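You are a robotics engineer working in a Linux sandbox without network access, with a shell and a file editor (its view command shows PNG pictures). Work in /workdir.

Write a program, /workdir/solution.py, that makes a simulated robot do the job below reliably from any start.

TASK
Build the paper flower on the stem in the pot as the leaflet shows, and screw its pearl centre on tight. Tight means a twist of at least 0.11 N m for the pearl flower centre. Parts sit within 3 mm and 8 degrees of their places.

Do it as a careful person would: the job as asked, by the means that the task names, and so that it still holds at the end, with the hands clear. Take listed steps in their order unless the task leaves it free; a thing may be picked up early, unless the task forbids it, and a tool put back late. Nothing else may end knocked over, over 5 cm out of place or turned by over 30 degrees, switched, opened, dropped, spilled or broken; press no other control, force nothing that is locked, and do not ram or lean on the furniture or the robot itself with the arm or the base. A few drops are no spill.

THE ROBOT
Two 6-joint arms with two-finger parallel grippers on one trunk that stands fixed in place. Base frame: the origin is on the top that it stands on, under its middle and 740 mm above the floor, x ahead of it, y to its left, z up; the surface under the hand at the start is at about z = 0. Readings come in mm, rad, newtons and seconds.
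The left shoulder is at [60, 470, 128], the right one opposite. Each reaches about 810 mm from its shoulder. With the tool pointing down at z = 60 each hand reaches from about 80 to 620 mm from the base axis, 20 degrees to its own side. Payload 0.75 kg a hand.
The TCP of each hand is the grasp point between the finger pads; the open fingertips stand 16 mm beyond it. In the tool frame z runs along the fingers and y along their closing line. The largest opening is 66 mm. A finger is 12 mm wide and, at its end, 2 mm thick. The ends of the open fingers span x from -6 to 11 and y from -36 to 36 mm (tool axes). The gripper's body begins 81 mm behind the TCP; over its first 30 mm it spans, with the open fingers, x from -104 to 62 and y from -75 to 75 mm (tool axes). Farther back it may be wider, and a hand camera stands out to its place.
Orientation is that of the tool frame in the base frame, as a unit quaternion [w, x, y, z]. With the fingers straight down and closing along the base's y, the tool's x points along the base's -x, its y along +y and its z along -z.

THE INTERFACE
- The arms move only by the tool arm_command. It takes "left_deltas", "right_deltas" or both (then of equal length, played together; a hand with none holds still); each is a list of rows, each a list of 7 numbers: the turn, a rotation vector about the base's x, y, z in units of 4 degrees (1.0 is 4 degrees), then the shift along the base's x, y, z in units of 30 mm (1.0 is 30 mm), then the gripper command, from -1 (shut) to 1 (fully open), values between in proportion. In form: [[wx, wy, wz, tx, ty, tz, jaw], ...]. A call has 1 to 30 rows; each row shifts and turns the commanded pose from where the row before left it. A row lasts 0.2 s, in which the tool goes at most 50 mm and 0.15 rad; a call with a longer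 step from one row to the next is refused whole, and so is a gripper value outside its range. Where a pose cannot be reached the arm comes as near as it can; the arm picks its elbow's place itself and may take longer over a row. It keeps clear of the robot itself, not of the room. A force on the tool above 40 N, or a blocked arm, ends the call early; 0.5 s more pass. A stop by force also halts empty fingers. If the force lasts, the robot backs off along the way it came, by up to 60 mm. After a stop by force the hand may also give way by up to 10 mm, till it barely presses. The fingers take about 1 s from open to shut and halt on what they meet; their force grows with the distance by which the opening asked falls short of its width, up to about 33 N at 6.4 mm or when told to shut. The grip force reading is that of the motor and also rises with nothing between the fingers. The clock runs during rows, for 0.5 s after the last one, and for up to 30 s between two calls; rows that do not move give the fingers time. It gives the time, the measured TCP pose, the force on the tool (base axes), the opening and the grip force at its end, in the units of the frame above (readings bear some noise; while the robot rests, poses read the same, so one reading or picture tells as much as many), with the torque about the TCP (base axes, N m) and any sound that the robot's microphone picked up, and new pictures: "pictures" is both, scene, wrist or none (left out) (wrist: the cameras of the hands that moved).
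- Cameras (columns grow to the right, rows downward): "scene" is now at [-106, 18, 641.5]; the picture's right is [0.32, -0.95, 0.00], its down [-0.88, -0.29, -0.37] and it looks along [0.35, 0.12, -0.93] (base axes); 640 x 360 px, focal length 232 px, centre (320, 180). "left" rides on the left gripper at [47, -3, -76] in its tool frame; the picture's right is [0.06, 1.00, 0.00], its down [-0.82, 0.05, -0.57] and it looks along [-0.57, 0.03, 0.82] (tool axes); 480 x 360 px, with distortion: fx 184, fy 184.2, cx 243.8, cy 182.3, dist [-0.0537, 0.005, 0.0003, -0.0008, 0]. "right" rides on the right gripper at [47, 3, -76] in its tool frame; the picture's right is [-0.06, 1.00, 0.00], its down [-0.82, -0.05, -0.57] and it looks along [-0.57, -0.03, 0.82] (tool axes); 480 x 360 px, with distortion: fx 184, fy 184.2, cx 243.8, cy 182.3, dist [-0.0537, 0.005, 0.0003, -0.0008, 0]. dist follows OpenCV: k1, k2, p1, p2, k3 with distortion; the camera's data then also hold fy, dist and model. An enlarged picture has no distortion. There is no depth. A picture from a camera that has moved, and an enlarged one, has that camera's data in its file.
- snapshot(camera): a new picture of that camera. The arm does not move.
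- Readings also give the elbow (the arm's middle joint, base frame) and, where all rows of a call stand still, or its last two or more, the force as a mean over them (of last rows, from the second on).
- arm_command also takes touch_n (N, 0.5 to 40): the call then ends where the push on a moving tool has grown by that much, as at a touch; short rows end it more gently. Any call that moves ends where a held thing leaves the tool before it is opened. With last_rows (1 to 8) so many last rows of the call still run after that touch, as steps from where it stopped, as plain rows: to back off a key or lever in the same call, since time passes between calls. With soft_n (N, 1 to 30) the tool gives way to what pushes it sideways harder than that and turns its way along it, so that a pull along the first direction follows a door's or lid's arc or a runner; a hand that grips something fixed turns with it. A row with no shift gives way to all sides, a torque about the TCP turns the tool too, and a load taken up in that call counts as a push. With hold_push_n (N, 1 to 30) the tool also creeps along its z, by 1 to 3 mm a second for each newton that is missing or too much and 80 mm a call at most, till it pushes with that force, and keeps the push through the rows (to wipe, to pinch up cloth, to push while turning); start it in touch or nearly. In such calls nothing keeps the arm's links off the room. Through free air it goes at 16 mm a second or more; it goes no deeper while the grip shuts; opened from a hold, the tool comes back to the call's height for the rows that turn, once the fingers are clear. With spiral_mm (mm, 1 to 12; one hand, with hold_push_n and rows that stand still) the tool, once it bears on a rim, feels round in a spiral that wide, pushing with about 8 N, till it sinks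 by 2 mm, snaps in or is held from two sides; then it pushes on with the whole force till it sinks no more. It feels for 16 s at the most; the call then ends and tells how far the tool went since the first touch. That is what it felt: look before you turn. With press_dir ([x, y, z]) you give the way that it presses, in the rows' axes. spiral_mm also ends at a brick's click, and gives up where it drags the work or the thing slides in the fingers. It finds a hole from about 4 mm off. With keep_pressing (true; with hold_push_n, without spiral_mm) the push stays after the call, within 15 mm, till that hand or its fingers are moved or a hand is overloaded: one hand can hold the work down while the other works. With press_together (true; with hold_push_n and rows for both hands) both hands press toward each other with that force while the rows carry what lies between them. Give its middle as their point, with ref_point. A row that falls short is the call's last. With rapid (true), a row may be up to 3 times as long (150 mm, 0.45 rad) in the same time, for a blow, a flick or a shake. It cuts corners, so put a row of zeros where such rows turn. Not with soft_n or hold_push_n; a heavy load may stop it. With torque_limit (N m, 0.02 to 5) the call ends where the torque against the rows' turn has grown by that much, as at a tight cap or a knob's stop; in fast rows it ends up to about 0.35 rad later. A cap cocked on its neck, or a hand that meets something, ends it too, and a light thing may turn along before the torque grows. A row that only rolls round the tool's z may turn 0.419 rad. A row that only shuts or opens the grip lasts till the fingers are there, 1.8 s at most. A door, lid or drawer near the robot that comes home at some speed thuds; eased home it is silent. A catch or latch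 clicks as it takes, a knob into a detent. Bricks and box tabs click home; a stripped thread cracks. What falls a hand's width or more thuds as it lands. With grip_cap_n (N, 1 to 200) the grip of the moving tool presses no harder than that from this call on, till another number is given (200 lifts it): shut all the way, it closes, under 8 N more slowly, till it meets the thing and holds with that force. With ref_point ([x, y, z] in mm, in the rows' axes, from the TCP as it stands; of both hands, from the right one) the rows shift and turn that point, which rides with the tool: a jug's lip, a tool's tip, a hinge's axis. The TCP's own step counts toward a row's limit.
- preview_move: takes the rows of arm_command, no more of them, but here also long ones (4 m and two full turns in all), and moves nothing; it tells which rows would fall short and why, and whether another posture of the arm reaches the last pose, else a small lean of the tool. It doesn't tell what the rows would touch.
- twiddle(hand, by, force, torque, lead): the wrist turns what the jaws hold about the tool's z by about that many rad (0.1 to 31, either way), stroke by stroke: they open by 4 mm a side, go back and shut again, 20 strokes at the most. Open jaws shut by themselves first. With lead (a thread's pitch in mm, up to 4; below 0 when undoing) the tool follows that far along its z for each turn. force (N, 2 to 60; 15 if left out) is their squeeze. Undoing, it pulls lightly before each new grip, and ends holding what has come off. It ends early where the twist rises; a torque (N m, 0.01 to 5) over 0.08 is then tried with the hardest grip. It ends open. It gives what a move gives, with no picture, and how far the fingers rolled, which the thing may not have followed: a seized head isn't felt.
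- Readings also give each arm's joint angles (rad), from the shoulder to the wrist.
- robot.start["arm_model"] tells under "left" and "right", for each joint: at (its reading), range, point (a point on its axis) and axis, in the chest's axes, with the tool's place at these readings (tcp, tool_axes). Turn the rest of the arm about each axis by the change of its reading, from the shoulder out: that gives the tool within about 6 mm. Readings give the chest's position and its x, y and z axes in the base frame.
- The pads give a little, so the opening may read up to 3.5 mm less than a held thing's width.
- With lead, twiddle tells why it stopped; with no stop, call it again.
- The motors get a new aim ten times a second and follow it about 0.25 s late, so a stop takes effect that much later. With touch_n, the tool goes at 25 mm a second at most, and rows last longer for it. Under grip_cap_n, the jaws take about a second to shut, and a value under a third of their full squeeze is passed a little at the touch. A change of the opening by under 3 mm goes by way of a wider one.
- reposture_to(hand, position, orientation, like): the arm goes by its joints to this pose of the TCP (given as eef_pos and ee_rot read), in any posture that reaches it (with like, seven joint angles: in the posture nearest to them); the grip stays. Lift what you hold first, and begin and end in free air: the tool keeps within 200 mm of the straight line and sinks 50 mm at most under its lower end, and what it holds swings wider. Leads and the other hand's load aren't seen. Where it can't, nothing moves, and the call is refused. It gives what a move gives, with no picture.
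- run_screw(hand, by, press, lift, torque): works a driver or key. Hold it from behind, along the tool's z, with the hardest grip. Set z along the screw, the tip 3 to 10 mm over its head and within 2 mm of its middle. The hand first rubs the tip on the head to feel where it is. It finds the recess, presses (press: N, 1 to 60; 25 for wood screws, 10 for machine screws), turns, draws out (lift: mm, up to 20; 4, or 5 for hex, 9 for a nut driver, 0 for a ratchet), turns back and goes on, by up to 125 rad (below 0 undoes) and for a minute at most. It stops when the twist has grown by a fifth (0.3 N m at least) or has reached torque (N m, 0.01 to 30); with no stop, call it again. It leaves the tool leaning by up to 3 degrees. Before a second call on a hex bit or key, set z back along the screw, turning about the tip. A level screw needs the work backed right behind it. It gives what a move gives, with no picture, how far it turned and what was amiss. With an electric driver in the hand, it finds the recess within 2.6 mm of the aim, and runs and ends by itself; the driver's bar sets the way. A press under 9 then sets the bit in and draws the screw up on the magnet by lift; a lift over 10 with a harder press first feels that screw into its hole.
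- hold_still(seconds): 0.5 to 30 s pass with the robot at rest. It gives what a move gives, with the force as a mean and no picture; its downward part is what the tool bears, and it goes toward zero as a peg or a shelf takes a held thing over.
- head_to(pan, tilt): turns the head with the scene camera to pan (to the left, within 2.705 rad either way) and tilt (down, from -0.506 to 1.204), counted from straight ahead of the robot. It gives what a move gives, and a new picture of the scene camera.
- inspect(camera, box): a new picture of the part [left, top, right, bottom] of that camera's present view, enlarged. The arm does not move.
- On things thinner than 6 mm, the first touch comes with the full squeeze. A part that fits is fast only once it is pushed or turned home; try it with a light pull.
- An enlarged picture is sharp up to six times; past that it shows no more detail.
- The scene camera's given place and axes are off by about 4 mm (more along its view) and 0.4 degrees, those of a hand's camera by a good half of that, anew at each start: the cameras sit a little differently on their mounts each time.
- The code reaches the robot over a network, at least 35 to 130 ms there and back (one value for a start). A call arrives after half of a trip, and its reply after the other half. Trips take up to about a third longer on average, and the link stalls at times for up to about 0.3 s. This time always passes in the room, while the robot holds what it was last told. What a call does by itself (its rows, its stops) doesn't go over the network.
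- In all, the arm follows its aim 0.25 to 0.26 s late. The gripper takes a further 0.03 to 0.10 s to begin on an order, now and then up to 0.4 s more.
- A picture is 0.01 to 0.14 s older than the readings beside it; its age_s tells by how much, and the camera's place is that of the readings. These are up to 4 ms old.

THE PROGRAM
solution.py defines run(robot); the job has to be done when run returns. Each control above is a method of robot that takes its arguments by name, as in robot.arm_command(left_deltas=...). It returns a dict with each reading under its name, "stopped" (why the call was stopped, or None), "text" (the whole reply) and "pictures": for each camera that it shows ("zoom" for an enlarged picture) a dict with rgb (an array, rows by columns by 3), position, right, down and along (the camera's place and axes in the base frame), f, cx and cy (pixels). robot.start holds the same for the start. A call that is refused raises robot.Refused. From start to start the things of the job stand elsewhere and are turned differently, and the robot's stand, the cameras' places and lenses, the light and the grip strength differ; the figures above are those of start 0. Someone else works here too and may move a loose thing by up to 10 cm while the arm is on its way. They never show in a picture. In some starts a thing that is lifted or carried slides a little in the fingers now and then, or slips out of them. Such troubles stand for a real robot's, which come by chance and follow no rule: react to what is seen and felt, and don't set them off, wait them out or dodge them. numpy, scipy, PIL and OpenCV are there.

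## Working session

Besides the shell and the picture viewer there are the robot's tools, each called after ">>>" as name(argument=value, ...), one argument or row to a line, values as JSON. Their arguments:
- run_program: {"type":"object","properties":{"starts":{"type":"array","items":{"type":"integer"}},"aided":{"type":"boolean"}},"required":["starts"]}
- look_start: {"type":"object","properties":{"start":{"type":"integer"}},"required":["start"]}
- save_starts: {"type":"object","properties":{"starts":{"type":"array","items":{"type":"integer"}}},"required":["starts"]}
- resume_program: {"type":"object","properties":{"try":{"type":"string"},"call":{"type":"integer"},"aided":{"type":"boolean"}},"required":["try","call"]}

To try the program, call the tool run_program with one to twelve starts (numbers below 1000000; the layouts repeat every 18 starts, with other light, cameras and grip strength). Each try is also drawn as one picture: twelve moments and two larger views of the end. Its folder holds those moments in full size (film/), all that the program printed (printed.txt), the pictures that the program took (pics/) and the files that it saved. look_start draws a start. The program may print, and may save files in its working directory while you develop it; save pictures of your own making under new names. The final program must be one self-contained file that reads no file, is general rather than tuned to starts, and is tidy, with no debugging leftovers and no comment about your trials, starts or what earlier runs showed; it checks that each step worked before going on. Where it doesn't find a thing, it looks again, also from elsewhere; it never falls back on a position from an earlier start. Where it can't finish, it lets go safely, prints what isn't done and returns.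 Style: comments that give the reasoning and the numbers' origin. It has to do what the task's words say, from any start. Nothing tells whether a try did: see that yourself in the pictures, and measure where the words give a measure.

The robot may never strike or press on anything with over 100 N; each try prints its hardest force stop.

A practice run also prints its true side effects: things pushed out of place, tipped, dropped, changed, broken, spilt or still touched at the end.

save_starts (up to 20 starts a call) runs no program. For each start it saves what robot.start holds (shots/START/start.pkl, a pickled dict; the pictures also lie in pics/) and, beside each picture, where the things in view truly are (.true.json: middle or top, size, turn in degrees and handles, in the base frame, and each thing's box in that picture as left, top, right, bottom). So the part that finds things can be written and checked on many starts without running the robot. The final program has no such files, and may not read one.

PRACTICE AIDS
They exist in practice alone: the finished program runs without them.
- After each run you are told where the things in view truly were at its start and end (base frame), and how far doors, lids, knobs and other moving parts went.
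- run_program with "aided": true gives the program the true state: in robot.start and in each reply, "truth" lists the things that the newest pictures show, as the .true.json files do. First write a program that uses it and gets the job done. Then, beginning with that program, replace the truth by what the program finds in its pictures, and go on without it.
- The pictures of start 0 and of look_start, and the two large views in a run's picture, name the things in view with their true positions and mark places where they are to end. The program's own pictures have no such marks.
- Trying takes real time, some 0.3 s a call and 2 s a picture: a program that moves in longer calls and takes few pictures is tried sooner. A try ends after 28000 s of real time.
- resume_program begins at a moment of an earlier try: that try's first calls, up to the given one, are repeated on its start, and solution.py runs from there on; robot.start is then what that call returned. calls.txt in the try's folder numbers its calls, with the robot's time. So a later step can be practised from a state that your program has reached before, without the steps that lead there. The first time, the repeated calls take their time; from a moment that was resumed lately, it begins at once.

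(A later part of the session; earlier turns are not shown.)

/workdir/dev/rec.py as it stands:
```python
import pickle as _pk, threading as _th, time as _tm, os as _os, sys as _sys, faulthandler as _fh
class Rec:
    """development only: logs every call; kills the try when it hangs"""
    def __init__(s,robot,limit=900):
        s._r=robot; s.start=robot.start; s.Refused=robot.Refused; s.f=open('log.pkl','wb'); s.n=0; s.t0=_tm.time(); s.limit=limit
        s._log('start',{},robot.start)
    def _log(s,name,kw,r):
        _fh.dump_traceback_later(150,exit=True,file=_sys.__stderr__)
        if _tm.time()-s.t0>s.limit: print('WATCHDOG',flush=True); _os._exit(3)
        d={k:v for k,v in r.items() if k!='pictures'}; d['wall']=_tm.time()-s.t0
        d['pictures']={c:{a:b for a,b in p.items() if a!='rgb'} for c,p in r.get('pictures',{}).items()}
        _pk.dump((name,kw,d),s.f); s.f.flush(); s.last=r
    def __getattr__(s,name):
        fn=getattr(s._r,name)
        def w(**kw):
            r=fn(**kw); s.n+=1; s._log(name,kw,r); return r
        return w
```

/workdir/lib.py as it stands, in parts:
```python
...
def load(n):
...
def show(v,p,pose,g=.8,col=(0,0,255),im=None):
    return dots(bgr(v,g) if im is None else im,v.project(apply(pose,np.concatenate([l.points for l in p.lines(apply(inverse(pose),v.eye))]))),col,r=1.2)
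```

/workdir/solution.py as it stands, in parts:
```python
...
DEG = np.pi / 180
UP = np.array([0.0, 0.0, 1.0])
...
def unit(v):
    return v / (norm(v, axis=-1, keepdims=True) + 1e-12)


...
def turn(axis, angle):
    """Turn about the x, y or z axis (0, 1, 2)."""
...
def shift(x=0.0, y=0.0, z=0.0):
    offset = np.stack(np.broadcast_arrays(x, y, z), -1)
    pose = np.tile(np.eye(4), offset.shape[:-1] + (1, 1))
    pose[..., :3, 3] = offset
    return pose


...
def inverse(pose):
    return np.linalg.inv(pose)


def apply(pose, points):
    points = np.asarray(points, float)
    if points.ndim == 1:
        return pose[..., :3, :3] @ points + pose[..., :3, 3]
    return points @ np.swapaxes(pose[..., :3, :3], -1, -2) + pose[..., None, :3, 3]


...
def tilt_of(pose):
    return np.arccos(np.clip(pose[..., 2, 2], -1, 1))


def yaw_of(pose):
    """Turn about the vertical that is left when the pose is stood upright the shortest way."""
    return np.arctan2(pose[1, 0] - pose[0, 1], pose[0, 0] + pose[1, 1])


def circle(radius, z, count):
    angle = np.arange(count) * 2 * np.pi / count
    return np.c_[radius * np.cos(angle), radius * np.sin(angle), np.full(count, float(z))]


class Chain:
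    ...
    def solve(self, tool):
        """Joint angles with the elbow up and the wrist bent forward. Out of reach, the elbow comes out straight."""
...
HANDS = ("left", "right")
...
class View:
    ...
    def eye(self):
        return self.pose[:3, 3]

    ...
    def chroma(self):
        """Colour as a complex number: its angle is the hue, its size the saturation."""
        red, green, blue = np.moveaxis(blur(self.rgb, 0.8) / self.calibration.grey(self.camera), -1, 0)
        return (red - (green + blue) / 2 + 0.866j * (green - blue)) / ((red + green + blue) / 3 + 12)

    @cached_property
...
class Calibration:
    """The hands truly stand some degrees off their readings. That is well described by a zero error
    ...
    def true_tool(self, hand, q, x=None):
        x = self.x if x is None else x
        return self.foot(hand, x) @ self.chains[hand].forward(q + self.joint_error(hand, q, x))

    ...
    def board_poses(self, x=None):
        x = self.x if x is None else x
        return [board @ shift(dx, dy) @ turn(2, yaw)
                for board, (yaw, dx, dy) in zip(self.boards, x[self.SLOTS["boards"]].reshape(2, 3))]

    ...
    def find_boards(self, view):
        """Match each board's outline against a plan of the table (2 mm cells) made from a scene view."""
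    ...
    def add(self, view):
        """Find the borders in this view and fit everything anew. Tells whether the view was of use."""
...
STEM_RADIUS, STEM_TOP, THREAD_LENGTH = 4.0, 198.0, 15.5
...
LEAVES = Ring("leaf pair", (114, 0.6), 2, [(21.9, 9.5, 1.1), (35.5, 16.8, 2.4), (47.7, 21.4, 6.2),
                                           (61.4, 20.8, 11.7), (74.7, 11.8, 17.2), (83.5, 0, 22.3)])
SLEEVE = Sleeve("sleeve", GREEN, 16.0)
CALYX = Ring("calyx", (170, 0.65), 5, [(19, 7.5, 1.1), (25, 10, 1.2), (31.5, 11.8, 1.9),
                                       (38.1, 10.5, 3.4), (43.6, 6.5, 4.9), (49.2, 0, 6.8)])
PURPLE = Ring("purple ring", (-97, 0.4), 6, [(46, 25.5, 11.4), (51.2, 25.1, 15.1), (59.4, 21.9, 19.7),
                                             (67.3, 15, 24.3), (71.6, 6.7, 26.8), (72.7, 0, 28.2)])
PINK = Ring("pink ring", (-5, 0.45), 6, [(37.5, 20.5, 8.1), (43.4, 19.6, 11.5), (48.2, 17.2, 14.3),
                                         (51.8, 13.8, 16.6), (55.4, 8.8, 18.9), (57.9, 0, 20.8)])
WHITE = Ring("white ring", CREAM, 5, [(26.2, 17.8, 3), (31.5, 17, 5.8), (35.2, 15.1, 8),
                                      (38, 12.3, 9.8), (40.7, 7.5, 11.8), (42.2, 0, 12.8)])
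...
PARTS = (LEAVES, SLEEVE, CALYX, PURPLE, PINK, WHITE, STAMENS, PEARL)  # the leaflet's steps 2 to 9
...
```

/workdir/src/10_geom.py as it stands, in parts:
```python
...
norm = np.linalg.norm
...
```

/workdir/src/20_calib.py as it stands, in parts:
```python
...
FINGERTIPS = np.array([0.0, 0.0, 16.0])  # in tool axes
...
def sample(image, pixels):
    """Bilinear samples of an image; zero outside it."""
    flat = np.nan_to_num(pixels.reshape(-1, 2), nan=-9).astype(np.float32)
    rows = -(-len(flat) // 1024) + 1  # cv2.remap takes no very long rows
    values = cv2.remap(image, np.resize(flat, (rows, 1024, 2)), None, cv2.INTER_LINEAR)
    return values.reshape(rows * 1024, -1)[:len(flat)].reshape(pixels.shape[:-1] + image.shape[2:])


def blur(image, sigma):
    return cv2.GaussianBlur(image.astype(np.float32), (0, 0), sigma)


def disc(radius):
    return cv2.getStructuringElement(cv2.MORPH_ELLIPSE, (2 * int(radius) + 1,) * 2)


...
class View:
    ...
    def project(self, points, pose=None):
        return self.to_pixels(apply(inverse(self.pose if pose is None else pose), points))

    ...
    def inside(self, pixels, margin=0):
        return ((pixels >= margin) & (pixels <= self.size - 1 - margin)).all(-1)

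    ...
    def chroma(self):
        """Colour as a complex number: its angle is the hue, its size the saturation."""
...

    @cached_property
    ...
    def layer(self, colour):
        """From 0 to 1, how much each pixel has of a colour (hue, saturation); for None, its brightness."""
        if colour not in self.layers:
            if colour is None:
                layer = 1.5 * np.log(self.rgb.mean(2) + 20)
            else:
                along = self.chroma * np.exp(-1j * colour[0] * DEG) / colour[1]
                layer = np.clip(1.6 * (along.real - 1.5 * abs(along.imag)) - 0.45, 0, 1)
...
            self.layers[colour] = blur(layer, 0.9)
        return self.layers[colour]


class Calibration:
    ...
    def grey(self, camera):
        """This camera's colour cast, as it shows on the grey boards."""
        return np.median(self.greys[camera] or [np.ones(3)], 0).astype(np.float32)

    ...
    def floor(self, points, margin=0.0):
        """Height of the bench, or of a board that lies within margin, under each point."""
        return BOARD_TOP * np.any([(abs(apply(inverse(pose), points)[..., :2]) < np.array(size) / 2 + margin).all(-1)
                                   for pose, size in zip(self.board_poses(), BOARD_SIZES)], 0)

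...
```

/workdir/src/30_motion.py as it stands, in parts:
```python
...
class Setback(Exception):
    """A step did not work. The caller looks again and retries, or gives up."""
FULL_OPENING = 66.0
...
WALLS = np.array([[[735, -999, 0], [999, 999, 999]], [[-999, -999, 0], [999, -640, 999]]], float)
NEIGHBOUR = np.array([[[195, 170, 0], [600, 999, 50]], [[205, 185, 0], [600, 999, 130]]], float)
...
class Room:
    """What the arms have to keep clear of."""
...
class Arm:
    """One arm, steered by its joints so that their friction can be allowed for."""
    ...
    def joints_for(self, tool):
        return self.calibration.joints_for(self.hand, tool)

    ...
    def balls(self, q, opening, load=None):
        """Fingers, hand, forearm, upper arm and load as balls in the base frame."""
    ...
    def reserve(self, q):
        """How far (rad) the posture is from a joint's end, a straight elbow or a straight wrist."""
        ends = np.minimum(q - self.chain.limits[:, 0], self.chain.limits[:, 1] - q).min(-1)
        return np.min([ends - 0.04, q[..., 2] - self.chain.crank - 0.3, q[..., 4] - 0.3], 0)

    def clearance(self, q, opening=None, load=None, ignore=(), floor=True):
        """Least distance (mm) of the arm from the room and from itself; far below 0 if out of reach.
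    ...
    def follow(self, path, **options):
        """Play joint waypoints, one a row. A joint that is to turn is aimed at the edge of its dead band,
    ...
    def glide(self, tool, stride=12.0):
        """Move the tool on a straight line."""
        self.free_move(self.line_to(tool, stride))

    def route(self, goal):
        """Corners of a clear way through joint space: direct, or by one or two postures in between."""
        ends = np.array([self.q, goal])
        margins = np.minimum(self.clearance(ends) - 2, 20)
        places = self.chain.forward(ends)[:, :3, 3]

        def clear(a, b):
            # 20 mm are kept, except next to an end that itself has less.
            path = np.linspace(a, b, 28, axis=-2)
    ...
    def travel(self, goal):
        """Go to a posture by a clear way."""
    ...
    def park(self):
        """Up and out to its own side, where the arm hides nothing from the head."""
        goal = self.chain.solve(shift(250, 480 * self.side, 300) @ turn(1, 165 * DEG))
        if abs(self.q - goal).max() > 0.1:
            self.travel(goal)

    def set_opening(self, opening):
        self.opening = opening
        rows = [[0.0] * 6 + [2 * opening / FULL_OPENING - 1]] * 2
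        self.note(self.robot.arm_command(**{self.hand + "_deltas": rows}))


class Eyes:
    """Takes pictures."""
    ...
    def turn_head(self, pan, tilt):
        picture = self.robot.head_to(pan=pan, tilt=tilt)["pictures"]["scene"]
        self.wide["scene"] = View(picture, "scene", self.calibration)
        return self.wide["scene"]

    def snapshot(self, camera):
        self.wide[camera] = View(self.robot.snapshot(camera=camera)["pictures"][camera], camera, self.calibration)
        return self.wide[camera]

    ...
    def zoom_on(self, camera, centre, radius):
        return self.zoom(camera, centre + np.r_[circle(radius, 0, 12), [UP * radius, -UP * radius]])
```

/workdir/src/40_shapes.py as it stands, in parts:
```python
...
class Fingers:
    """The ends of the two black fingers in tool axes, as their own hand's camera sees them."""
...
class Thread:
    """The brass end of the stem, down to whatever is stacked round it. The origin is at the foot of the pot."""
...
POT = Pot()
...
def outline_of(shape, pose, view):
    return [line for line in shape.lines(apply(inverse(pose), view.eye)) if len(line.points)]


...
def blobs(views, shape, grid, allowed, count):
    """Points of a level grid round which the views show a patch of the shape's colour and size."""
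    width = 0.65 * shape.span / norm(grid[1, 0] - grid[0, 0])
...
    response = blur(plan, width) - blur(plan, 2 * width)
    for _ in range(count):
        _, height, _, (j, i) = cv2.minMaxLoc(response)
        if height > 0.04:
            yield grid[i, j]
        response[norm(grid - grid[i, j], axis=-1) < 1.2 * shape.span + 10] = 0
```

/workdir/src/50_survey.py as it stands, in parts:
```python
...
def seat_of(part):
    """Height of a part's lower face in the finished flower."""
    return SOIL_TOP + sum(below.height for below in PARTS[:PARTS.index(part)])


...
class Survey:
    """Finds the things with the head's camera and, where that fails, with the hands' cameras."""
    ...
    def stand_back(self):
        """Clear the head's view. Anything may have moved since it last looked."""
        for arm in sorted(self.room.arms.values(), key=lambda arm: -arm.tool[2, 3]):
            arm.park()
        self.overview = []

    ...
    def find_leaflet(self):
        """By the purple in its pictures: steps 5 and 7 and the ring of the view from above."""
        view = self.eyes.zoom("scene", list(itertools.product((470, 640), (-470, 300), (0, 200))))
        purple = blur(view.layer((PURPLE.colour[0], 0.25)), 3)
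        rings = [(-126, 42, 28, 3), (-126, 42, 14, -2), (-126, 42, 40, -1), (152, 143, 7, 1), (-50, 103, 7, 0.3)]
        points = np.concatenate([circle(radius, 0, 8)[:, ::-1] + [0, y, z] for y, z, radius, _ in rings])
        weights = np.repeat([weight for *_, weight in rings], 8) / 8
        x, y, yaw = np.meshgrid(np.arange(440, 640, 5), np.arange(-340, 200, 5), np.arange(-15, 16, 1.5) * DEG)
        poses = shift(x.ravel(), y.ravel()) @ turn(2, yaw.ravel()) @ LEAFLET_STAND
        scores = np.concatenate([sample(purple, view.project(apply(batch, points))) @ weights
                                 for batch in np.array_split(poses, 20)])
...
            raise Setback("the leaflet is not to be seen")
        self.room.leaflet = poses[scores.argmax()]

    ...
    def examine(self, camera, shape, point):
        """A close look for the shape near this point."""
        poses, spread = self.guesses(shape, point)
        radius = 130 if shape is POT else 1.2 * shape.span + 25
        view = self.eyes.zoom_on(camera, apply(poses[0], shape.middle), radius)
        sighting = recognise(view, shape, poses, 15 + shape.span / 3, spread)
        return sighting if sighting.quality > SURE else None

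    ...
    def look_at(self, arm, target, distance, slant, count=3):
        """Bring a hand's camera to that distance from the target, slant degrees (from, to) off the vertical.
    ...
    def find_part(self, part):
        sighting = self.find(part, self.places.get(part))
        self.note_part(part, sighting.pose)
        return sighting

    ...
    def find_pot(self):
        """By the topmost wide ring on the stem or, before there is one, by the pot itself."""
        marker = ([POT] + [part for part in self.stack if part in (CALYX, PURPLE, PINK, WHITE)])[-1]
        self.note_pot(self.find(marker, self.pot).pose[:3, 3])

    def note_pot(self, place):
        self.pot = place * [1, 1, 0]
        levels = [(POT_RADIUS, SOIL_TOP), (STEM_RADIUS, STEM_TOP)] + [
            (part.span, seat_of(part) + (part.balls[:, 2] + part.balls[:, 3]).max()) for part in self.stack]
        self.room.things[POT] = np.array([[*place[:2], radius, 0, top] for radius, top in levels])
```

View /tmp/m.png

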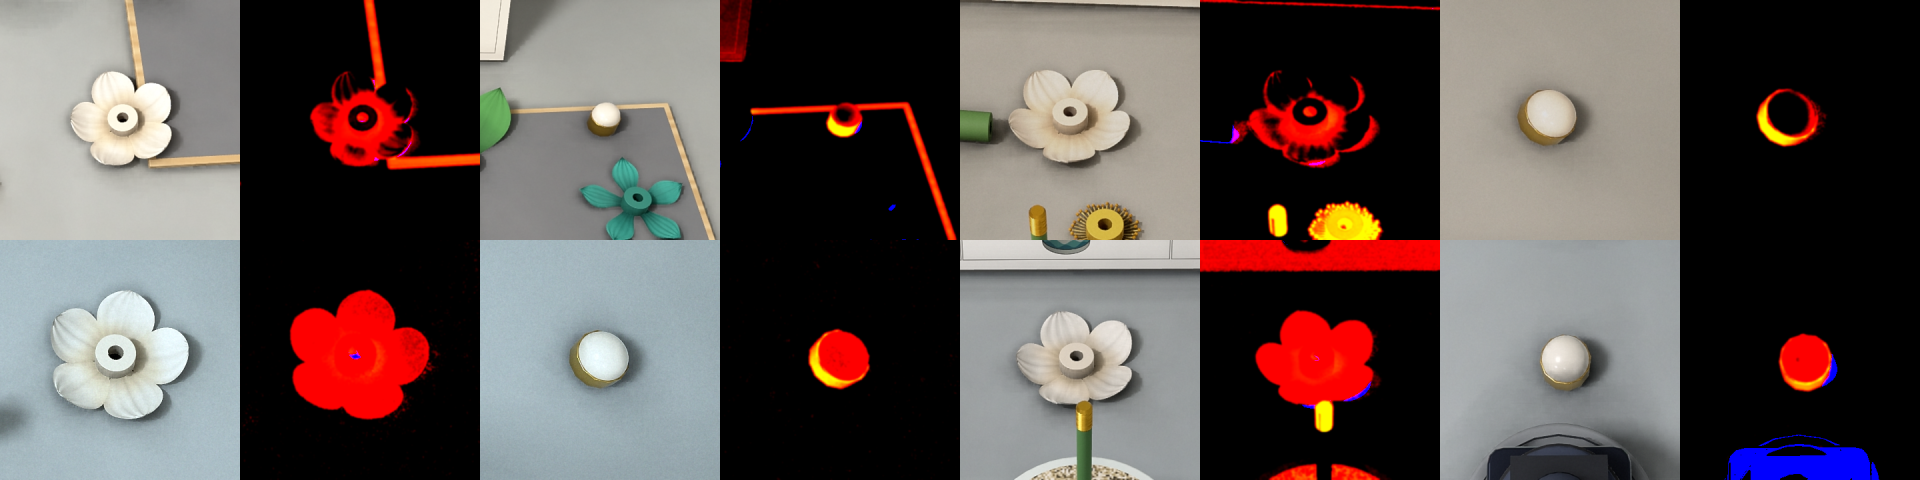

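```bash
cd /workdir && ./py - <<'E'
p='src/20_calib.py';s=open(p).read()
s=s.replace('''        red, green, blue = np.moveaxis(blur(self.rgb, 0.8) / self.calibration.grey(self.camera), -1, 0)
        return (red - (green + blue) / 2 + 0.866j * (green - blue)) / ((red + green + blue) / 3 + 12)
''','''        rgb = blur(self.rgb, 0.8)
        level = rgb.mean(2) + 12
        fading = np.minimum(130 / level, 1)[..., None]  # a cast shows less in the highlights
        red, green, blue = np.moveaxis(rgb / self.calibration.grey(self.camera) ** fading, -1, 0)
        return (red - (green + blue) / 2 + 0.866j * (green - blue)) / level
''')
s=s.replace('''- 0.45, 0, 1)
''','''- 0.45, 0, 1)
                if colour[1] <= 0.1:  # nearly white: the tint tells it in the shade, the brightness in the light
                    layer = 0.6 * layer + self.layer(None)
''')
open(p,'w').write(s)
p='src/40_shapes.py';s=open(p).read()
s=s.replace('''    plan = allowed * np.max([sample(view.layer(shape.colour) * (1 - view.black), view.project(grid)) for view in views], 0)
    width = 0.65 * shape.span / norm(grid[1, 0] - grid[0, 0])
''','''    width = 0.65 * shape.span / norm(grid[1, 0] - grid[0, 0])
    plan = np.zeros(grid.shape[:2], np.float32)
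    for view in views:
        pixels = view.project(grid)
        shown = view.inside(pixels, 1) & (sample(cv2.dilate(view.black, disc(1)), pixels) == 0)
        values = np.where(shown, sample(view.layer(shape.colour), pixels), 99)
        ground = cv2.morphologyEx(values, cv2.MORPH_OPEN, disc(2 * width))
        plan = np.maximum(plan, np.clip(values - ground, 0, 1) * shown * allowed)
''')
open(p,'w').write(s)
p='src/50_survey.py';s=open(p).read()
s=s.replace("        if scores.max() < 0.9:","        print(round(scores.max(),2),round(scores[norm((poses-poses[scores.argmax()])[:,:3,3],axis=1)>45].max(),2),end=' ')\n        if scores.max() < 0.4:")
open(p,'w').write(s)
E
(./py dev/offline.py 11.{0,6,7,8} > /tmp/o1 2>&1 & ./py dev/offline.py 11.{11,13,15,17} > /tmp/o2 2>&1; wait; cat /tmp/o1 /tmp/o2); sed -i '/print(round(scores/d' src/50_survey.py
```

```text
0.96 0.53 11.0 leaflet [ 1. -1.] -0.01 pot [-2. -1.] | leaf 1 0.81 d4 t1/0 | slee 1 0.96 d2 t1/0 | caly 1 0.97 d2 t2/0 | purp 1 0.90 d3 t0/0 | pink 1 0.97 d3 t11/11 | whit 1 1.00 d3 t0/0 | stam 1 0.90 d5 t4/0 | pear 1 0.74 d5 t2/0 | 8 s
0.84 0.48 11.6 leaflet [ 8. -3.] 0.02 pot [ 3. -0.] | leaf 1 0.93 d7 t1/0 | slee 1 0.97 d3 t1/0 | caly 1 0.97 d7 t0/0 | purp 1 0.90 d8 t2/0 | pink 1 0.95 d3 t11/11 | whit 1 0.96 d1 t9/9 | stam 1 0.97 d0 t2/0 | pear 1 0.87 d10 t4/0 | 7 s
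0.72 0.45 11.7 leaflet [ 9. 10.] 0.0 pot [1. 7.] | leaf 1 0.94 d7 t1/0 | slee 1 0.99 d11 t90/90 | caly 1 0.98 d4 t0/0 | purp 1 0.95 d11 t1/0 | pink 1 0.92 d7 t3/3 | whit 1 0.98 d9 t1/0 | stam 1 0.98 d7 t0/0 | pear 1 0.75 d6 t1/0 | 7 s
0.95 0.5 11.8 leaflet [11. -1.] -0.01 pot [3. 0.] | leaf 1 0.93 d6 t2/0 | slee 1 0.98 d3 t1/0 | caly 1 0.94 d1 t8/8 | purp 1 0.96 d6 t0/0 | pink 1 0.93 d4 t1/0 | whit 1 1.00 d5 t1/0 | stam 1 0.98 d4 t1/0 | pear 1 0.86 d5 t0/0 | 7 s
0.91 0.46 11.11 leaflet [5. 3.] 0.0 pot [-0.  0.] | leaf 1 0.98 d5 t11/10 | slee 1 0.98 d2 t1/0 | caly 1 0.99 d3 t1/0 | purp 1 0.90 d6 t1/0 | pink 1 0.97 d2 t1/0 | whit 1 1.00 d4 t1/0 | stam 1 0.98 d3 t1/0 | pear 1 0.66 d1 t5/0 | 7 s
0.97 0.51 11.13 leaflet [7. 2.] -0.03 pot [ 1. -0.] | leaf 1 0.89 d3 t1/0 | slee 1 0.99 d5 t88/90 | caly 1 0.98 d7 t1/0 | purp 1 0.94 d2 t1/0 | pink 1 0.97 d1 t1/0 | whit 1 1.00 d3 t1/0 | stam 1 0.98 d1 t1/0 | pear 1 0.85 d5 t23/22 | 7 s
0.95 0.45 11.15 leaflet [8. 1.] -0.01 pot [-1.  2.] | leaf 1 0.88 d3 t1/0 | slee 1 0.97 d5 t1/0 | caly 1 1.00 d6 t0/0 | purp 1 0.98 d5 t1/0 | pink 1 0.91 d2 t1/0 | whit 1 1.00 d4 t14/15 | stam 1 1.00 d2 t0/0 | pear 1 0.83 d2 t0/0 | 7 s
1.02 0.47 11.17 leaflet [-0. -0.] -0.02 pot [-3. -2.] | leaf 1 0.89 d4 t5/5 | slee 1 1.00 d2 t91/90 | caly 1 0.95 d2 t10/10 | purp 1 0.95 d2 t0/0 | pink 1 0.98 d1 t0/0 | whit 1 1.00 d2 t1/0 | stam 1 0.99 d4 t1/0 | pear 1 0.82 d5 t0/0 | 7 s
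```

```bash
cd /workdir && ./py - <<'E'
p='src/30_motion.py';s=open(p).read()
s=s.replace('''    def route(self, goal):''','''    def settle(self, point, target, tolerance):
        """Bring a point of the tool over the target with the two light wrist joints: they stick least,
        and on their short lever a slip counts least."""
        for _ in range(8):
            miss = (target - apply(self.tool, point))[:2]
            if norm(miss) < tolerance:
                break
            steps = np.eye(6)[3:5]
            slope = (apply(self.calibration.true_tool(self.hand, self.q + steps * 1e-3), point) - apply(self.tool, point)) * 1e3
            self.follow([self.q + np.linalg.solve(slope.T[:2], miss) @ steps])

    def route(self, goal):''')
open(p,'w').write(s)
E
cat > src/60_job.py <<'E'


# ------------------------------------------------------------------------------------------------
# The job
# ------------------------------------------------------------------------------------------------

# Turn of each ring's first petal from the first leaf, as the leaflet's steps and its view from above show.
TURNS = {CALYX: 54 * DEG, PURPLE: 30 * DEG, PINK: 0.0, WHITE: 0.0}
PINCH = np.array([2.5, 0, 16])  # the point of the fingers' ends through which a held part's axis runs
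HEADINGS = np.arange(60) * 6 * DEG  # 6 degrees divide the symmetry of every part
EASE = 6.0  # the open fingers stand so far off a hub

Grip = namedtuple("Grip", "arm hold")  # hold: the part's pose in tool axes


def hold_of(part, lean, spin):
    """The part's pose in the hand. With a lean of 29 degrees the hand's camera looks down its hole."""
    low_corner = 28.0 if part is SLEEVE else 3.0  # the petals spring from the lowest 2 mm of a hub
    return shift(*PINCH) @ turn(1, np.pi - lean) @ turn(2, spin) @ shift(z=-low_corner - 4.5 * abs(np.sin(lean)))


class Job:
    def __init__(self, robot):
        self.robot = robot
        self.calibration, self.room = Calibration(robot.start), Room()
        self.arms = [Arm(robot, hand, self.calibration, self.room) for hand in HANDS]
        self.eyes = Eyes(robot, self.calibration, self.room)
        self.survey = Survey(self.eyes, self.calibration, self.room)
        self.stack = self.survey.stack
        self.leaf_yaw = None
        self.stem_notes = {}  # for each hand: where the head saw the pot, and where that hand did

    def calibrate(self):
        survey, calibration = self.survey, self.calibration
        self.room.things[POT] = np.array([[300, -30, 220, 0, STEM_TOP]])  # until it is seen, it may be anywhere here
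        survey.stand_back()
        view = self.eyes.turn_head(0, 1.05)
        if not (calibration.find_boards(view) and calibration.add(view)):
            raise Setback("the two boards are not to be seen")
        self.room.boxes = np.r_[WALLS, NEIGHBOUR + calibration.board_poses()[0][:3, 3] * [0, 1, 0]]
        survey.find_leaflet()
        for arm, board in zip(self.arms, calibration.board_poses()):
            good = 0
            for _ in range(20):
                target = board[:3, 3] * [1, survey.random.uniform(0, 1), 1]
                if good < 9 and survey.look_at(arm, target, survey.random.uniform(300, 420), (5, 35)):
                    if arm.hand not in calibration.fingertips:
                        self.sight_fingers(arm)
                    good += calibration.add(self.eyes.snapshot(arm.hand))
            if good < 6:
                raise Setback(f"the {arm.hand} hand's camera does not make out the boards")
            arm.park()

    def sight_fingers(self, arm):
        """Where the fingertips show in the picture fixes the camera's seat on the hand."""
        view = self.eyes.zoom_on(arm.hand, apply(arm.tool, FINGERTIPS), arm.width / 2 + 10)
        fit = fit_outline([view], Fingers(arm.width), arm.tool, [0.003] * 3 + [3] * 3, (8, 4, 1.5, 0.6))
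        if fit.quality > SURE:
            self.calibration.fingertips[arm.hand] = apply(inverse(view.pose) @ fit.pose, FINGERTIPS)

    @property
    def thread(self):
        return Thread(seat_of(PARTS[len(self.stack)]))

    def sight_thread(self, camera, place):
        view = self.eyes.zoom_on(camera, place + Thread.middle, 25)
        return recognise(view, self.thread, [shift(*place)], 9, [1e-4] * 3 + [2, 2, 0.01])

    def pot_by_head(self):
        sighting = self.sight_thread("scene", self.survey.pot)
        if sighting.quality < 0.5:
            raise Setback("the stem is not where it was")
        self.survey.note_pot(sighting.pose[:3, 3])
        return self.survey.pot

    def measure_stem(self, arm):
        """The hole has half a millimetre of play, and the cameras agree to a millimetre or two. So each hand
        measures the stem for itself; the head then only has to tell how far the pot has moved since."""
        pot = self.pot_by_head()
        if arm.hand in self.stem_notes and norm(self.stem_notes[arm.hand][0] - pot) < 15:
            return
        tools = shift(*pot[:2], STEM_TOP + 40) @ turn(2, HEADINGS) @ inverse(hold_of(CALYX, 24 * DEG, 0))
        tools = np.array([shift(*(tools[:, :3, 1] * side * 45 - unit(tools[:, :3, 0] * [1, 1, 0]) * 35).T) @ tools
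                          for side in (1, -1)])
        postures = arm.joints_for(tools)
        merit = np.minimum(arm.clearance(postures), 25) + 20 * np.minimum(arm.reserve(postures), 0.5) - 10 * abs(postures[..., 3])
        sightings = []
        for posture in postures[:, merit.min(0).argmax()]:
            arm.travel(posture)
            sightings.append(self.sight_thread(arm.hand, pot))
        fit = fit_outline([sighting.view for sighting in sightings], self.thread, sightings[0].pose,
                          [1e-4] * 3 + [3, 3, 3], (4, 2, 1, 0.6))
        if fit.quality < 0.45:
            raise Setback("the stem is not where it was")
        self.stem_notes[arm.hand] = pot, fit.pose[:3, 3]

    def stem_for(self, arm):
        """The foot of the stem's axis, as this hand has to aim for it."""
        by_head, by_hand = self.stem_notes.get(arm.hand, (0, 0))
        return self.survey.pot - by_head + by_hand

    def yaws_for(self, part):
        if part in TURNS:
            return self.leaf_yaw + TURNS[part] + np.arange(part.fold) * 2 * np.pi / part.fold
        return HEADINGS[::2]

    def merit(self, arm, tools, part, ignore):
        """Millimetres of clearance up to 25, and up to 10 more for room in the joints; under 4 will not do."""
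        q = arm.joints_for(tools)
        gap = arm.clearance(q, 2 * (part.radius + EASE), np.zeros((0, 4)), (*HANDS, *ignore), floor=False)
        return np.where(gap > 4, np.minimum(gap, 25) + 25 * np.minimum(arm.reserve(q), 0.4), -999)

    def stem_merits(self, arm, part, holds):
        """For each hold and each yaw that the leaflet allows, how well the arm can thread the part."""
        poses = shift(*self.stem_for(arm)) @ turn(2, self.yaws_for(part)) @ inverse(holds)[..., None, :, :]
        return np.minimum(*(self.merit(arm, shift(z=z) @ poses, part, (POT, part)) for z in (STEM_TOP + 25, seat_of(part) + 10)))

    def choose_grip(self, part, pose):
        choices = []
        for arm, lean in itertools.product(self.arms, np.array([24, 32, 14, 42, 50]) * DEG):
            holds = hold_of(part, lean, HEADINGS)
            tools = pose @ inverse(holds)
            merit = np.min([self.merit(arm, shift(z=z) @ tools, part, (part,)) for z in (0, 30, 70)]
                           + [self.stem_merits(arm, part, holds).max(1)], 0) - 25 * abs(lean - 24 * DEG)
            corners = apply(tools, list(itertools.product((-2, 9), np.array([-1, 1]) * (part.radius + EASE), [16])))
            merit[(corners[..., 2] - self.calibration.floor(corners, 1.0)).min(1) < -2] -= 20
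            choices.append((merit.max(), Grip(arm, holds[merit.argmax()])))
        merit, grip = max(choices, key=lambda choice: choice[0])
        if merit < -100:
            raise Setback(f"no hand can take the {part.name} to the stem")
        return grip

    def pick(self, part, sighting, grip):
        """Two looks on the way down, at the angle of the grasp, so that what errors are left cancel."""
        arm, hold = grip
        pose, views = sighting.pose, [sighting.view]
        arm.opening = FULL_OPENING
        arm.travel(arm.joints_for(shift(z=70) @ pose @ inverse(hold)))
        for height, radius in ((22, part.span + 20), (0, 30)):
            view = self.eyes.zoom_on(arm.hand, apply(pose, part.middle), radius)
            near = recognise(view, part, [pose], 12, [0.03, 0.03, 0.1, 3, 3, 3])
            views.insert(0, view)
            fit = fit_outline(views, part, near.pose, LOOSE)
            if near.quality < SURE or fit.quality < SURE:
                raise Setback(f"the {part.name} is not where it was")
            pose = fit.pose
            arm.opening = 2 * (part.radius + EASE + height / 2)
            arm.glide(shift(z=height) @ pose @ inverse(hold), 4 + height / 3)
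        arm.settle(PINCH, apply(pose @ inverse(hold), PINCH), 1.0)
        hold = inverse(arm.tool) @ pose
        hold[1, 3] -= apply(hold, part.middle)[1]  # the fingers centre it
        arm.set_opening(0)
        self.check_grip(arm, part)
        del self.room.things[part]
        arm.load = np.c_[apply(hold, part.balls[:, :3]), part.balls[:, 3]]
        arm.glide(shift(z=60) @ arm.tool)
        self.check_grip(arm, part)
        return hold

    def check_grip(self, arm, part):
        if not -4.5 < arm.width - 2 * part.radius < 2.5:
            raise Setback(f"the {part.name} is not in the fingers")

    def sight_held(self, arm, part, hold):
        """The part's pose in the hand as it is now: it may have slid."""
        pose = arm.tool @ hold
        view = self.eyes.zoom_on(arm.hand, apply(pose, part.middle), min(part.span, 55) + 10)
        fit = recognise(view, part, [pose], 7, [0.05, 0.05, 0.1, 2, 2, 2])
        if fit.quality < 0.45:
            raise Setback(f"the {part.name} has shifted in the fingers")
        return inverse(arm.tool) @ fit.pose

    def bring_to_stem(self, arm, part, hold):
        yaw = self.yaws_for(part)[self.stem_merits(arm, part, hold).argmax()]

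        def tool_at(z):
            return shift(*self.stem_for(arm) + UP * z) @ turn(2, yaw) @ inverse(hold)

        # A halt beside the stem, where the head still sees its end.
        aside = unit((arm.chain.shoulder - self.survey.pot) * [0.3, 1, 0]) * (part.span + 70)
        arm.travel(arm.joints_for(shift(*aside) @ tool_at(STEM_TOP + 25)))
        self.check_grip(arm, part)
        hold = self.sight_held(arm, part, hold)
        self.pot_by_head()
        arm.glide(tool_at(STEM_TOP + 20), 20)
        self.check_grip(arm, part)
        hold = self.sight_held(arm, part, hold)
        arm.glide(tool_at(STEM_TOP + 5), 4)
        arm.settle(hold[:3, 3], self.stem_for(arm), 0.4)
        return hold, tool_at

    def sink(self, arm, point, depth):
        """Lower a point of the tool by the shoulder alone: with one joint moving, none can lag behind another."""
        step = np.eye(6)[1]
        rate = (apply(arm.tool, point) - apply(self.calibration.true_tool(arm.hand, arm.q + step * 1e-3), point))[2] * 1e3
        arm.follow(arm.q + np.linspace(0, depth / rate, 5)[1:, None] * step)

    def put_on(self, part):
        self.survey.stand_back()
        self.survey.find_pot()
        sighting = self.survey.find_part(part)
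        grip = self.choose_grip(part, sighting.pose)
        arm = grip.arm
        self.measure_stem(arm)
        hold = self.pick(part, sighting, grip)
        hold, tool_at = self.bring_to_stem(arm, part, hold)
        self.eyes.zoom_on(arm.hand, apply(arm.tool @ hold, UP * part.height), 14)
        self.sink(arm, hold[:3, 3], 11)
        self.eyes.zoom_on(arm.hand, apply(arm.tool @ hold, UP * part.height), 14)
        lowest = max(seat_of(part) + 2, STEM_TOP - 80 - (30 if part is SLEEVE else 5))
        arm.glide(tool_at(lowest), 6)
        self.eyes.zoom_on(arm.hand, apply(arm.tool @ hold, UP * part.height), 30)
        arm.set_opening(2 * (part.radius + EASE))
        arm.load = np.zeros((0, 4))
        arm.glide(tool_at(STEM_TOP + 25))
        self.stack.append(part)
        self.survey.note_pot(self.survey.pot)
        self.survey.stand_back()
        if part is not SLEEVE:
            sighting = self.survey.examine("scene", part, self.survey.pot)
            if part is LEAVES:
                self.leaf_yaw = yaw_of(sighting.pose)

    def take_stock(self):
        self.survey.stand_back()
        self.survey.find_leaflet()
        self.survey.find_pot()
        for part in PARTS:
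            self.survey.find_part(part)
E
cat > dev/trace.py <<'E'


# ---- development tracing ----
np.set_printoptions(precision=1,suppress=True,linewidth=200)
_TF=open('trace.txt','w');_R=[None];_N=[0]
def tr(*a):
    r=_R[0];_TF.write(f"[{r.n} {r.last.get('clock',0):.0f}s] "+' '.join(str(x) for x in a)+'\n');_TF.flush()
def _nm(s): return getattr(s,'name',type(s).__name__)
def _ps(p): return f"{p[:3,3]} ax{p[:2,2]/DEG} tilt {tilt_of(p)/DEG:.1f} yaw {yaw_of(p)/DEG:.1f}"
def _draw(v,shape,pose):
    im=(255*(v.rgb/255)**.8)[...,::-1].astype(np.uint8).copy()
    for l in outline_of(shape,pose,v):
        for p in np.clip(v.project(apply(pose,l.points)),-999,1999): cv2.circle(im,tuple(int(x) for x in np.round(p*16)),16,(0,0,255),-1,cv2.LINE_AA,4)
    _N[0]+=1;f=f'o{_N[0]:03d}';cv2.imwrite(f+'.jpg',im);return f
_fit,_rec,_in=fit_outline,recognise,[0]
def fit_outline(views,shape,*a,**k):
    s=_fit(views,shape,*a,**k)
    if not _in[0]: tr('  fit',len(views),views[0].camera,_nm(shape),f'q{s.quality:.2f}',_ps(s.pose),_draw(views[0],shape,s.pose))
    return s
def recognise(view,shape,*a,**k):
    _in[0]=1;s=_rec(view,shape,*a,**k);_in[0]=0
    tr('  rec',view.camera,_nm(shape),f'q{s.quality:.2f}',_ps(s.pose),_draw(view,shape,s.pose));return s
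def _wrap(cls,name,post=None,pre=None):
    f=getattr(cls,name,None)
    if f is None: return
    def w(self,*a,**k):
        if pre: pre(self,*a,**k)
        r=f(self,*a,**k)
        if post: tr(name,post(self,r,*a,**k))
        return r
    setattr(cls,name,w)
def _hs(h): return f"{h[:3,3]} lean {np.arctan2(h[0,2],-h[2,2])/DEG:.1f} side {h[1,2]/DEG:.1f} spin {np.arctan2(h[1,0],h[1,1])/DEG:.1f}"
_si=Setback.__init__
def _sinit(s,*a): _si(s,*a);tr('SETBACK',*a)
Setback.__init__=_sinit
_wrap(Arm,'settle',lambda s,r,p,t,*a:f"miss {apply(s.tool,p)-t}")
_wrap(Arm,'glide',lambda s,r,t,*a,**k:f"{s.hand} to {t[:3,3]} miss {(s.tool-t)[:3,3]} F{_R[0].last.get(s.hand+'_force')}")
_wrap(Arm,'set_opening',lambda s,r,o,*a,**k:f"{o} -> {s.width} {_R[0].last[s.hand+'_grip_force']}N")
_wrap(Job,'choose_grip',lambda s,g,p,*a,**k:f"{p.name} {g.arm.hand} {_hs(g.hold)}" if g else None)
_wrap(Job,'pick',lambda s,h,*a,**k:_hs(h))
_wrap(Job,'sight_held',lambda s,h,*a,**k:_hs(h))
_wrap(Job,'sink',lambda s,r,arm,p,d,*a:f"{d} at {apply(arm.tool,p)-s.stem_for(arm)} F{_R[0].last[arm.hand+'_force']}")
_wrap(Job,'measure_stem',lambda s,r,arm,*a:s.stem_notes[arm.hand])
def save(job,tag):
    c,s=job.calibration,job.survey;ix=lambda p:-1 if p is POT else PARTS.index(p)
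    _pk.dump(dict(start={k:v for k,v in job.robot.start.items()},x=c.x,boards=c.boards,greys=c.greys,tips=c.fingertips,boxes=job.room.boxes,leaflet=job.room.leaflet,things={ix(p):v for p,v in job.room.things.items()},
      stack=len(s.stack),places={ix(p):v for p,v in s.places.items()},pot=s.pot,yaw=job.leaf_yaw,notes=job.stem_notes,arms=[(a.q,a.aim,a.opening,a.width) for a in job.arms],read=job.eyes.wide['scene'].read),open(f'state_{tag}.pkl','wb'))
    tr('STATE',tag,'call',job.robot.n)
def restore(robot,f):
    d=_pk.load(open(f,'rb'));robot.start=d['start'];job=Job(robot);c,s=job.calibration,job.survey;th=PARTS+(POT,)
    c.x,c.boards,c.greys,c.fingertips,job.room.boxes,job.room.leaflet,s.pot,job.leaf_yaw,job.stem_notes=[d[k] for k in'x boards greys tips boxes leaflet pot yaw notes'.split()]
    job.room.things.update({th[i]:v for i,v in d['things'].items()});s.places.update({th[i]:v for i,v in d['places'].items()});s.stack+=PARTS[:d['stack']]
    for a,v in zip(job.arms,d['arms']): a.q,a.aim,a.opening,a.width=v
    job.eyes.wide['scene'].read=d['read'];return job
E
cat > dev/t6.py <<'E'
def run(robot):
    robot=_R[0]=Rec(robot,1500);job=Job(robot)
    job.calibrate();job.take_stock()
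    for i,p in enumerate(PARTS[:-1]):
        save(job,i);job.put_on(p)
    save(job,7)
E
cat > b.sh <<'E'
#!/bin/bash
cd /workdir; cat dev/rec.py src/*.py dev/trace.py dev/$1.py > solution.py; python -m py_compile solution.py; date
E
chmod +x b.sh; ./b.sh t6
```

```text
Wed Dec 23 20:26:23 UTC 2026
```

>>> run_program(
  starts=[1,2],
  aided=true,
)

```text
start 1: the program crashed; ended at 273 s after 187 calls; force stops 0; side effects: fl large is still touched; picture: runs/012_start1/film.png
truly, at the start (base frame, mm): weighted flower pot middle [238.0, -17.0, 99.0], turned -1.0 degrees; green paper leaf pair middle [452.0, -240.0, 18.0], turned -68.0 degrees; green stem sleeve middle [473.0, 9.0, 23.0], turned 54.0 degrees; teal paper calyx middle [300.0, -328.0, 12.0], turned 83.0 degrees; large purple petal ring middle [490.0, 313.0, 21.0], turned 32.0 degrees; pink petal ring middle [263.0, 135.0, 18.0], turned -114.0 degrees; small white petal ring middle [141.0, -229.0, 7.0], turned 82.0 degrees; yellow stamen ring middle [416.0, -50.0, 6.0], turned -86.0 degrees; pearl flower centre middle [107.0, -97.0, 12.0], turned 26.0 degrees; leaf board middle [343.0, -235.0, 3.0], turned -90.0 degrees; petal board middle [346.0, 256.0, 3.0], turned -93.0 degrees; flower leaflet middle [624.0, -20.0, 133.0], turned -91.0 degrees; orange t-shirt middle [297.0, 537.0, 40.0], its own corners (two of the hem, then the upper outer ends) [[378.0, 557.0, 11.0], [298.0, 570.0, 6.0], [224.0, 604.0, 6.0], [329.0, 459.0, 11.0]], the middle of its top edge [217.0, 499.0, 16.0], 19% lying open
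truly, at the end (base frame, mm): weighted flower pot middle [238.0, -17.0, 99.0], turned -1.0 degrees; green paper leaf pair middle [238.0, -17.0, 82.0], turned 177.0 degrees; green stem sleeve middle [238.0, -16.0, 105.0], turned 118.0 degrees; teal paper calyx middle [243.0, -16.0, 133.0], turned 13.0 degrees; large purple petal ring middle [223.0, 127.0, 237.0], turned 86.0 degrees; pink petal ring middle [263.0, 135.0, 18.0], turned -114.0 degrees; small white petal ring middle [141.0, -229.0, 7.0], turned 82.0 degrees; yellow stamen ring middle [416.0, -50.0, 6.0], turned -86.0 degrees; pearl flower centre middle [107.0, -97.0, 12.0], turned 26.0 degrees; petal board middle [346.0, 256.0, 3.0], turned -93.0 degrees; leaf board middle [343.0, -235.0, 3.0], turned -90.0 degrees; flower leaflet middle [624.0, -20.0, 133.0], turned -91.0 degrees
Traceback (most recent call last):
  File "solution.py", line 1482, in run
    save(job,i);job.put_on(p)
                ~~~~~~~~~~^^^
  File "solution.py", line 1400, in put_on
    hold, tool_at = self.bring_to_stem(arm, part, hold)
                    ~~~~~~~~~~~~~~~~~~^^^^^^^^^^^^^^^^^
  File "solution.py", line 1377, in bring_to_stem
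    hold = self.sight_held(arm, part, hold)
  File "solution.py", line 1451, in w
    r=f(self,*a,**k)
  File "solution.py", line 1364, in sight_held
    raise Setback(f"the {part.name} has shifted in the fingers")
<run_path>.Setback: the purple ring has shifted in the fingers

start 2: the program crashed; ended at 213 s after 145 calls; force stops 1, the hardest at 41 N; side effects: fl calyx is still touched; picture: runs/012_start2/film.png
truly, at the start (base frame, mm): weighted flower pot middle [399.0, 8.0, 99.0], turned 118.0 degrees; green paper leaf pair middle [454.0, -237.0, 18.0], turned 77.0 degrees; green stem sleeve middle [227.0, 21.0, 23.0], turned -33.0 degrees; teal paper calyx middle [105.0, -141.0, 6.0], turned 180.0 degrees; large purple petal ring middle [471.0, 305.0, 21.0], turned -97.0 degrees; pink petal ring middle [272.0, 341.0, 18.0], turned -93.0 degrees; small white petal ring middle [280.0, -341.0, 13.0], turned -137.0 degrees; yellow stamen ring middle [348.0, 207.0, 12.0], turned -1.0 degrees; pearl flower centre middle [169.0, 5.0, 12.0], turned -75.0 degrees; petal board middle [348.0, 263.0, 3.0], turned -89.0 degrees; leaf board middle [343.0, -235.0, 3.0], turned -90.0 degrees; flower leaflet middle [623.0, -74.0, 133.0], turned -93.0 degrees
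truly, at the end (base frame, mm): weighted flower pot middle [399.0, 7.0, 99.0], turned 118.0 degrees; green paper leaf pair middle [399.0, 7.0, 82.0], turned -134.0 degrees; green stem sleeve middle [456.0, -73.0, 10.0], turned -160.0 degrees; teal paper calyx middle [404.0, 8.0, 204.0], turned -39.0 degrees; large purple petal ring middle [471.0, 305.0, 21.0], turned -97.0 degrees; pink petal ring middle [272.0, 341.0, 18.0], turned -93.0 degrees; small white petal ring middle [280.0, -341.0, 13.0], turned -137.0 degrees; yellow stamen ring middle [348.0, 207.0, 12.0], turned -1.0 degrees; pearl flower centre middle [169.0, 5.0, 12.0], turned -75.0 degrees; orange t-shirt middle [297.0, 537.0, 40.0], its own corners (two of the hem, then the upper outer ends) [[378.0, 556.0, 11.0], [298.0, 570.0, 6.0], [224.0, 604.0, 6.0], [329.0, 459.0, 11.0]], the middle of its top edge [217.0, 499.0, 16.0], 19% lying open; flower leaflet middle [623.0, -74.0, 133.0], turned -93.0 degrees; t-shirt tray middle [383.0, 543.0, 23.0], turned -90.0 degrees; leaf board middle [343.0, -235.0, 3.0], turned -90.0 degrees; petal board middle [348.0, 263.0, 3.0], turned -89.0 degrees; blue t-shirt middle [467.0, 549.0, 34.0], its own corners (two of the hem, then the upper outer ends) [[514.0, 572.0, 6.0], [501.0, 512.0, 5.0], [480.0, 470.0, 5.0], [436.0, 579.0, 5.0]], the middle of its top edge [480.0, 493.0, 33.0], 19% lying open
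Traceback (most recent call last):
  File "solution.py", line 1482, in run
    save(job,i);job.put_on(p)
                ~~~~~~~~~~^^^
  File "solution.py", line 1405, in put_on
    arm.glide(tool_at(lowest), 6)
    ~~~~~~~~~^^^^^^^^^^^^^^^^^^^^
  File "solution.py", line 1451, in w
    r=f(self,*a,**k)
  File "solution.py", line 665, in glide
    self.free_move(self.line_to(tool, stride))
    ~~~~~~~~~~~~~~^^^^^^^^^^^^^^^^^^^^^^^^^^^^
  File "solution.py", line 652, in free_move
    raise Setback(f"the {self.hand} arm was stopped: {reply['stopped']}")
<run_path>.Setback: the right arm was stopped: stopped in row 12 (right hand): the force on the tool passed its limit at 41 N (the readings are from after the stop); the commanded pose is now the measured one
```

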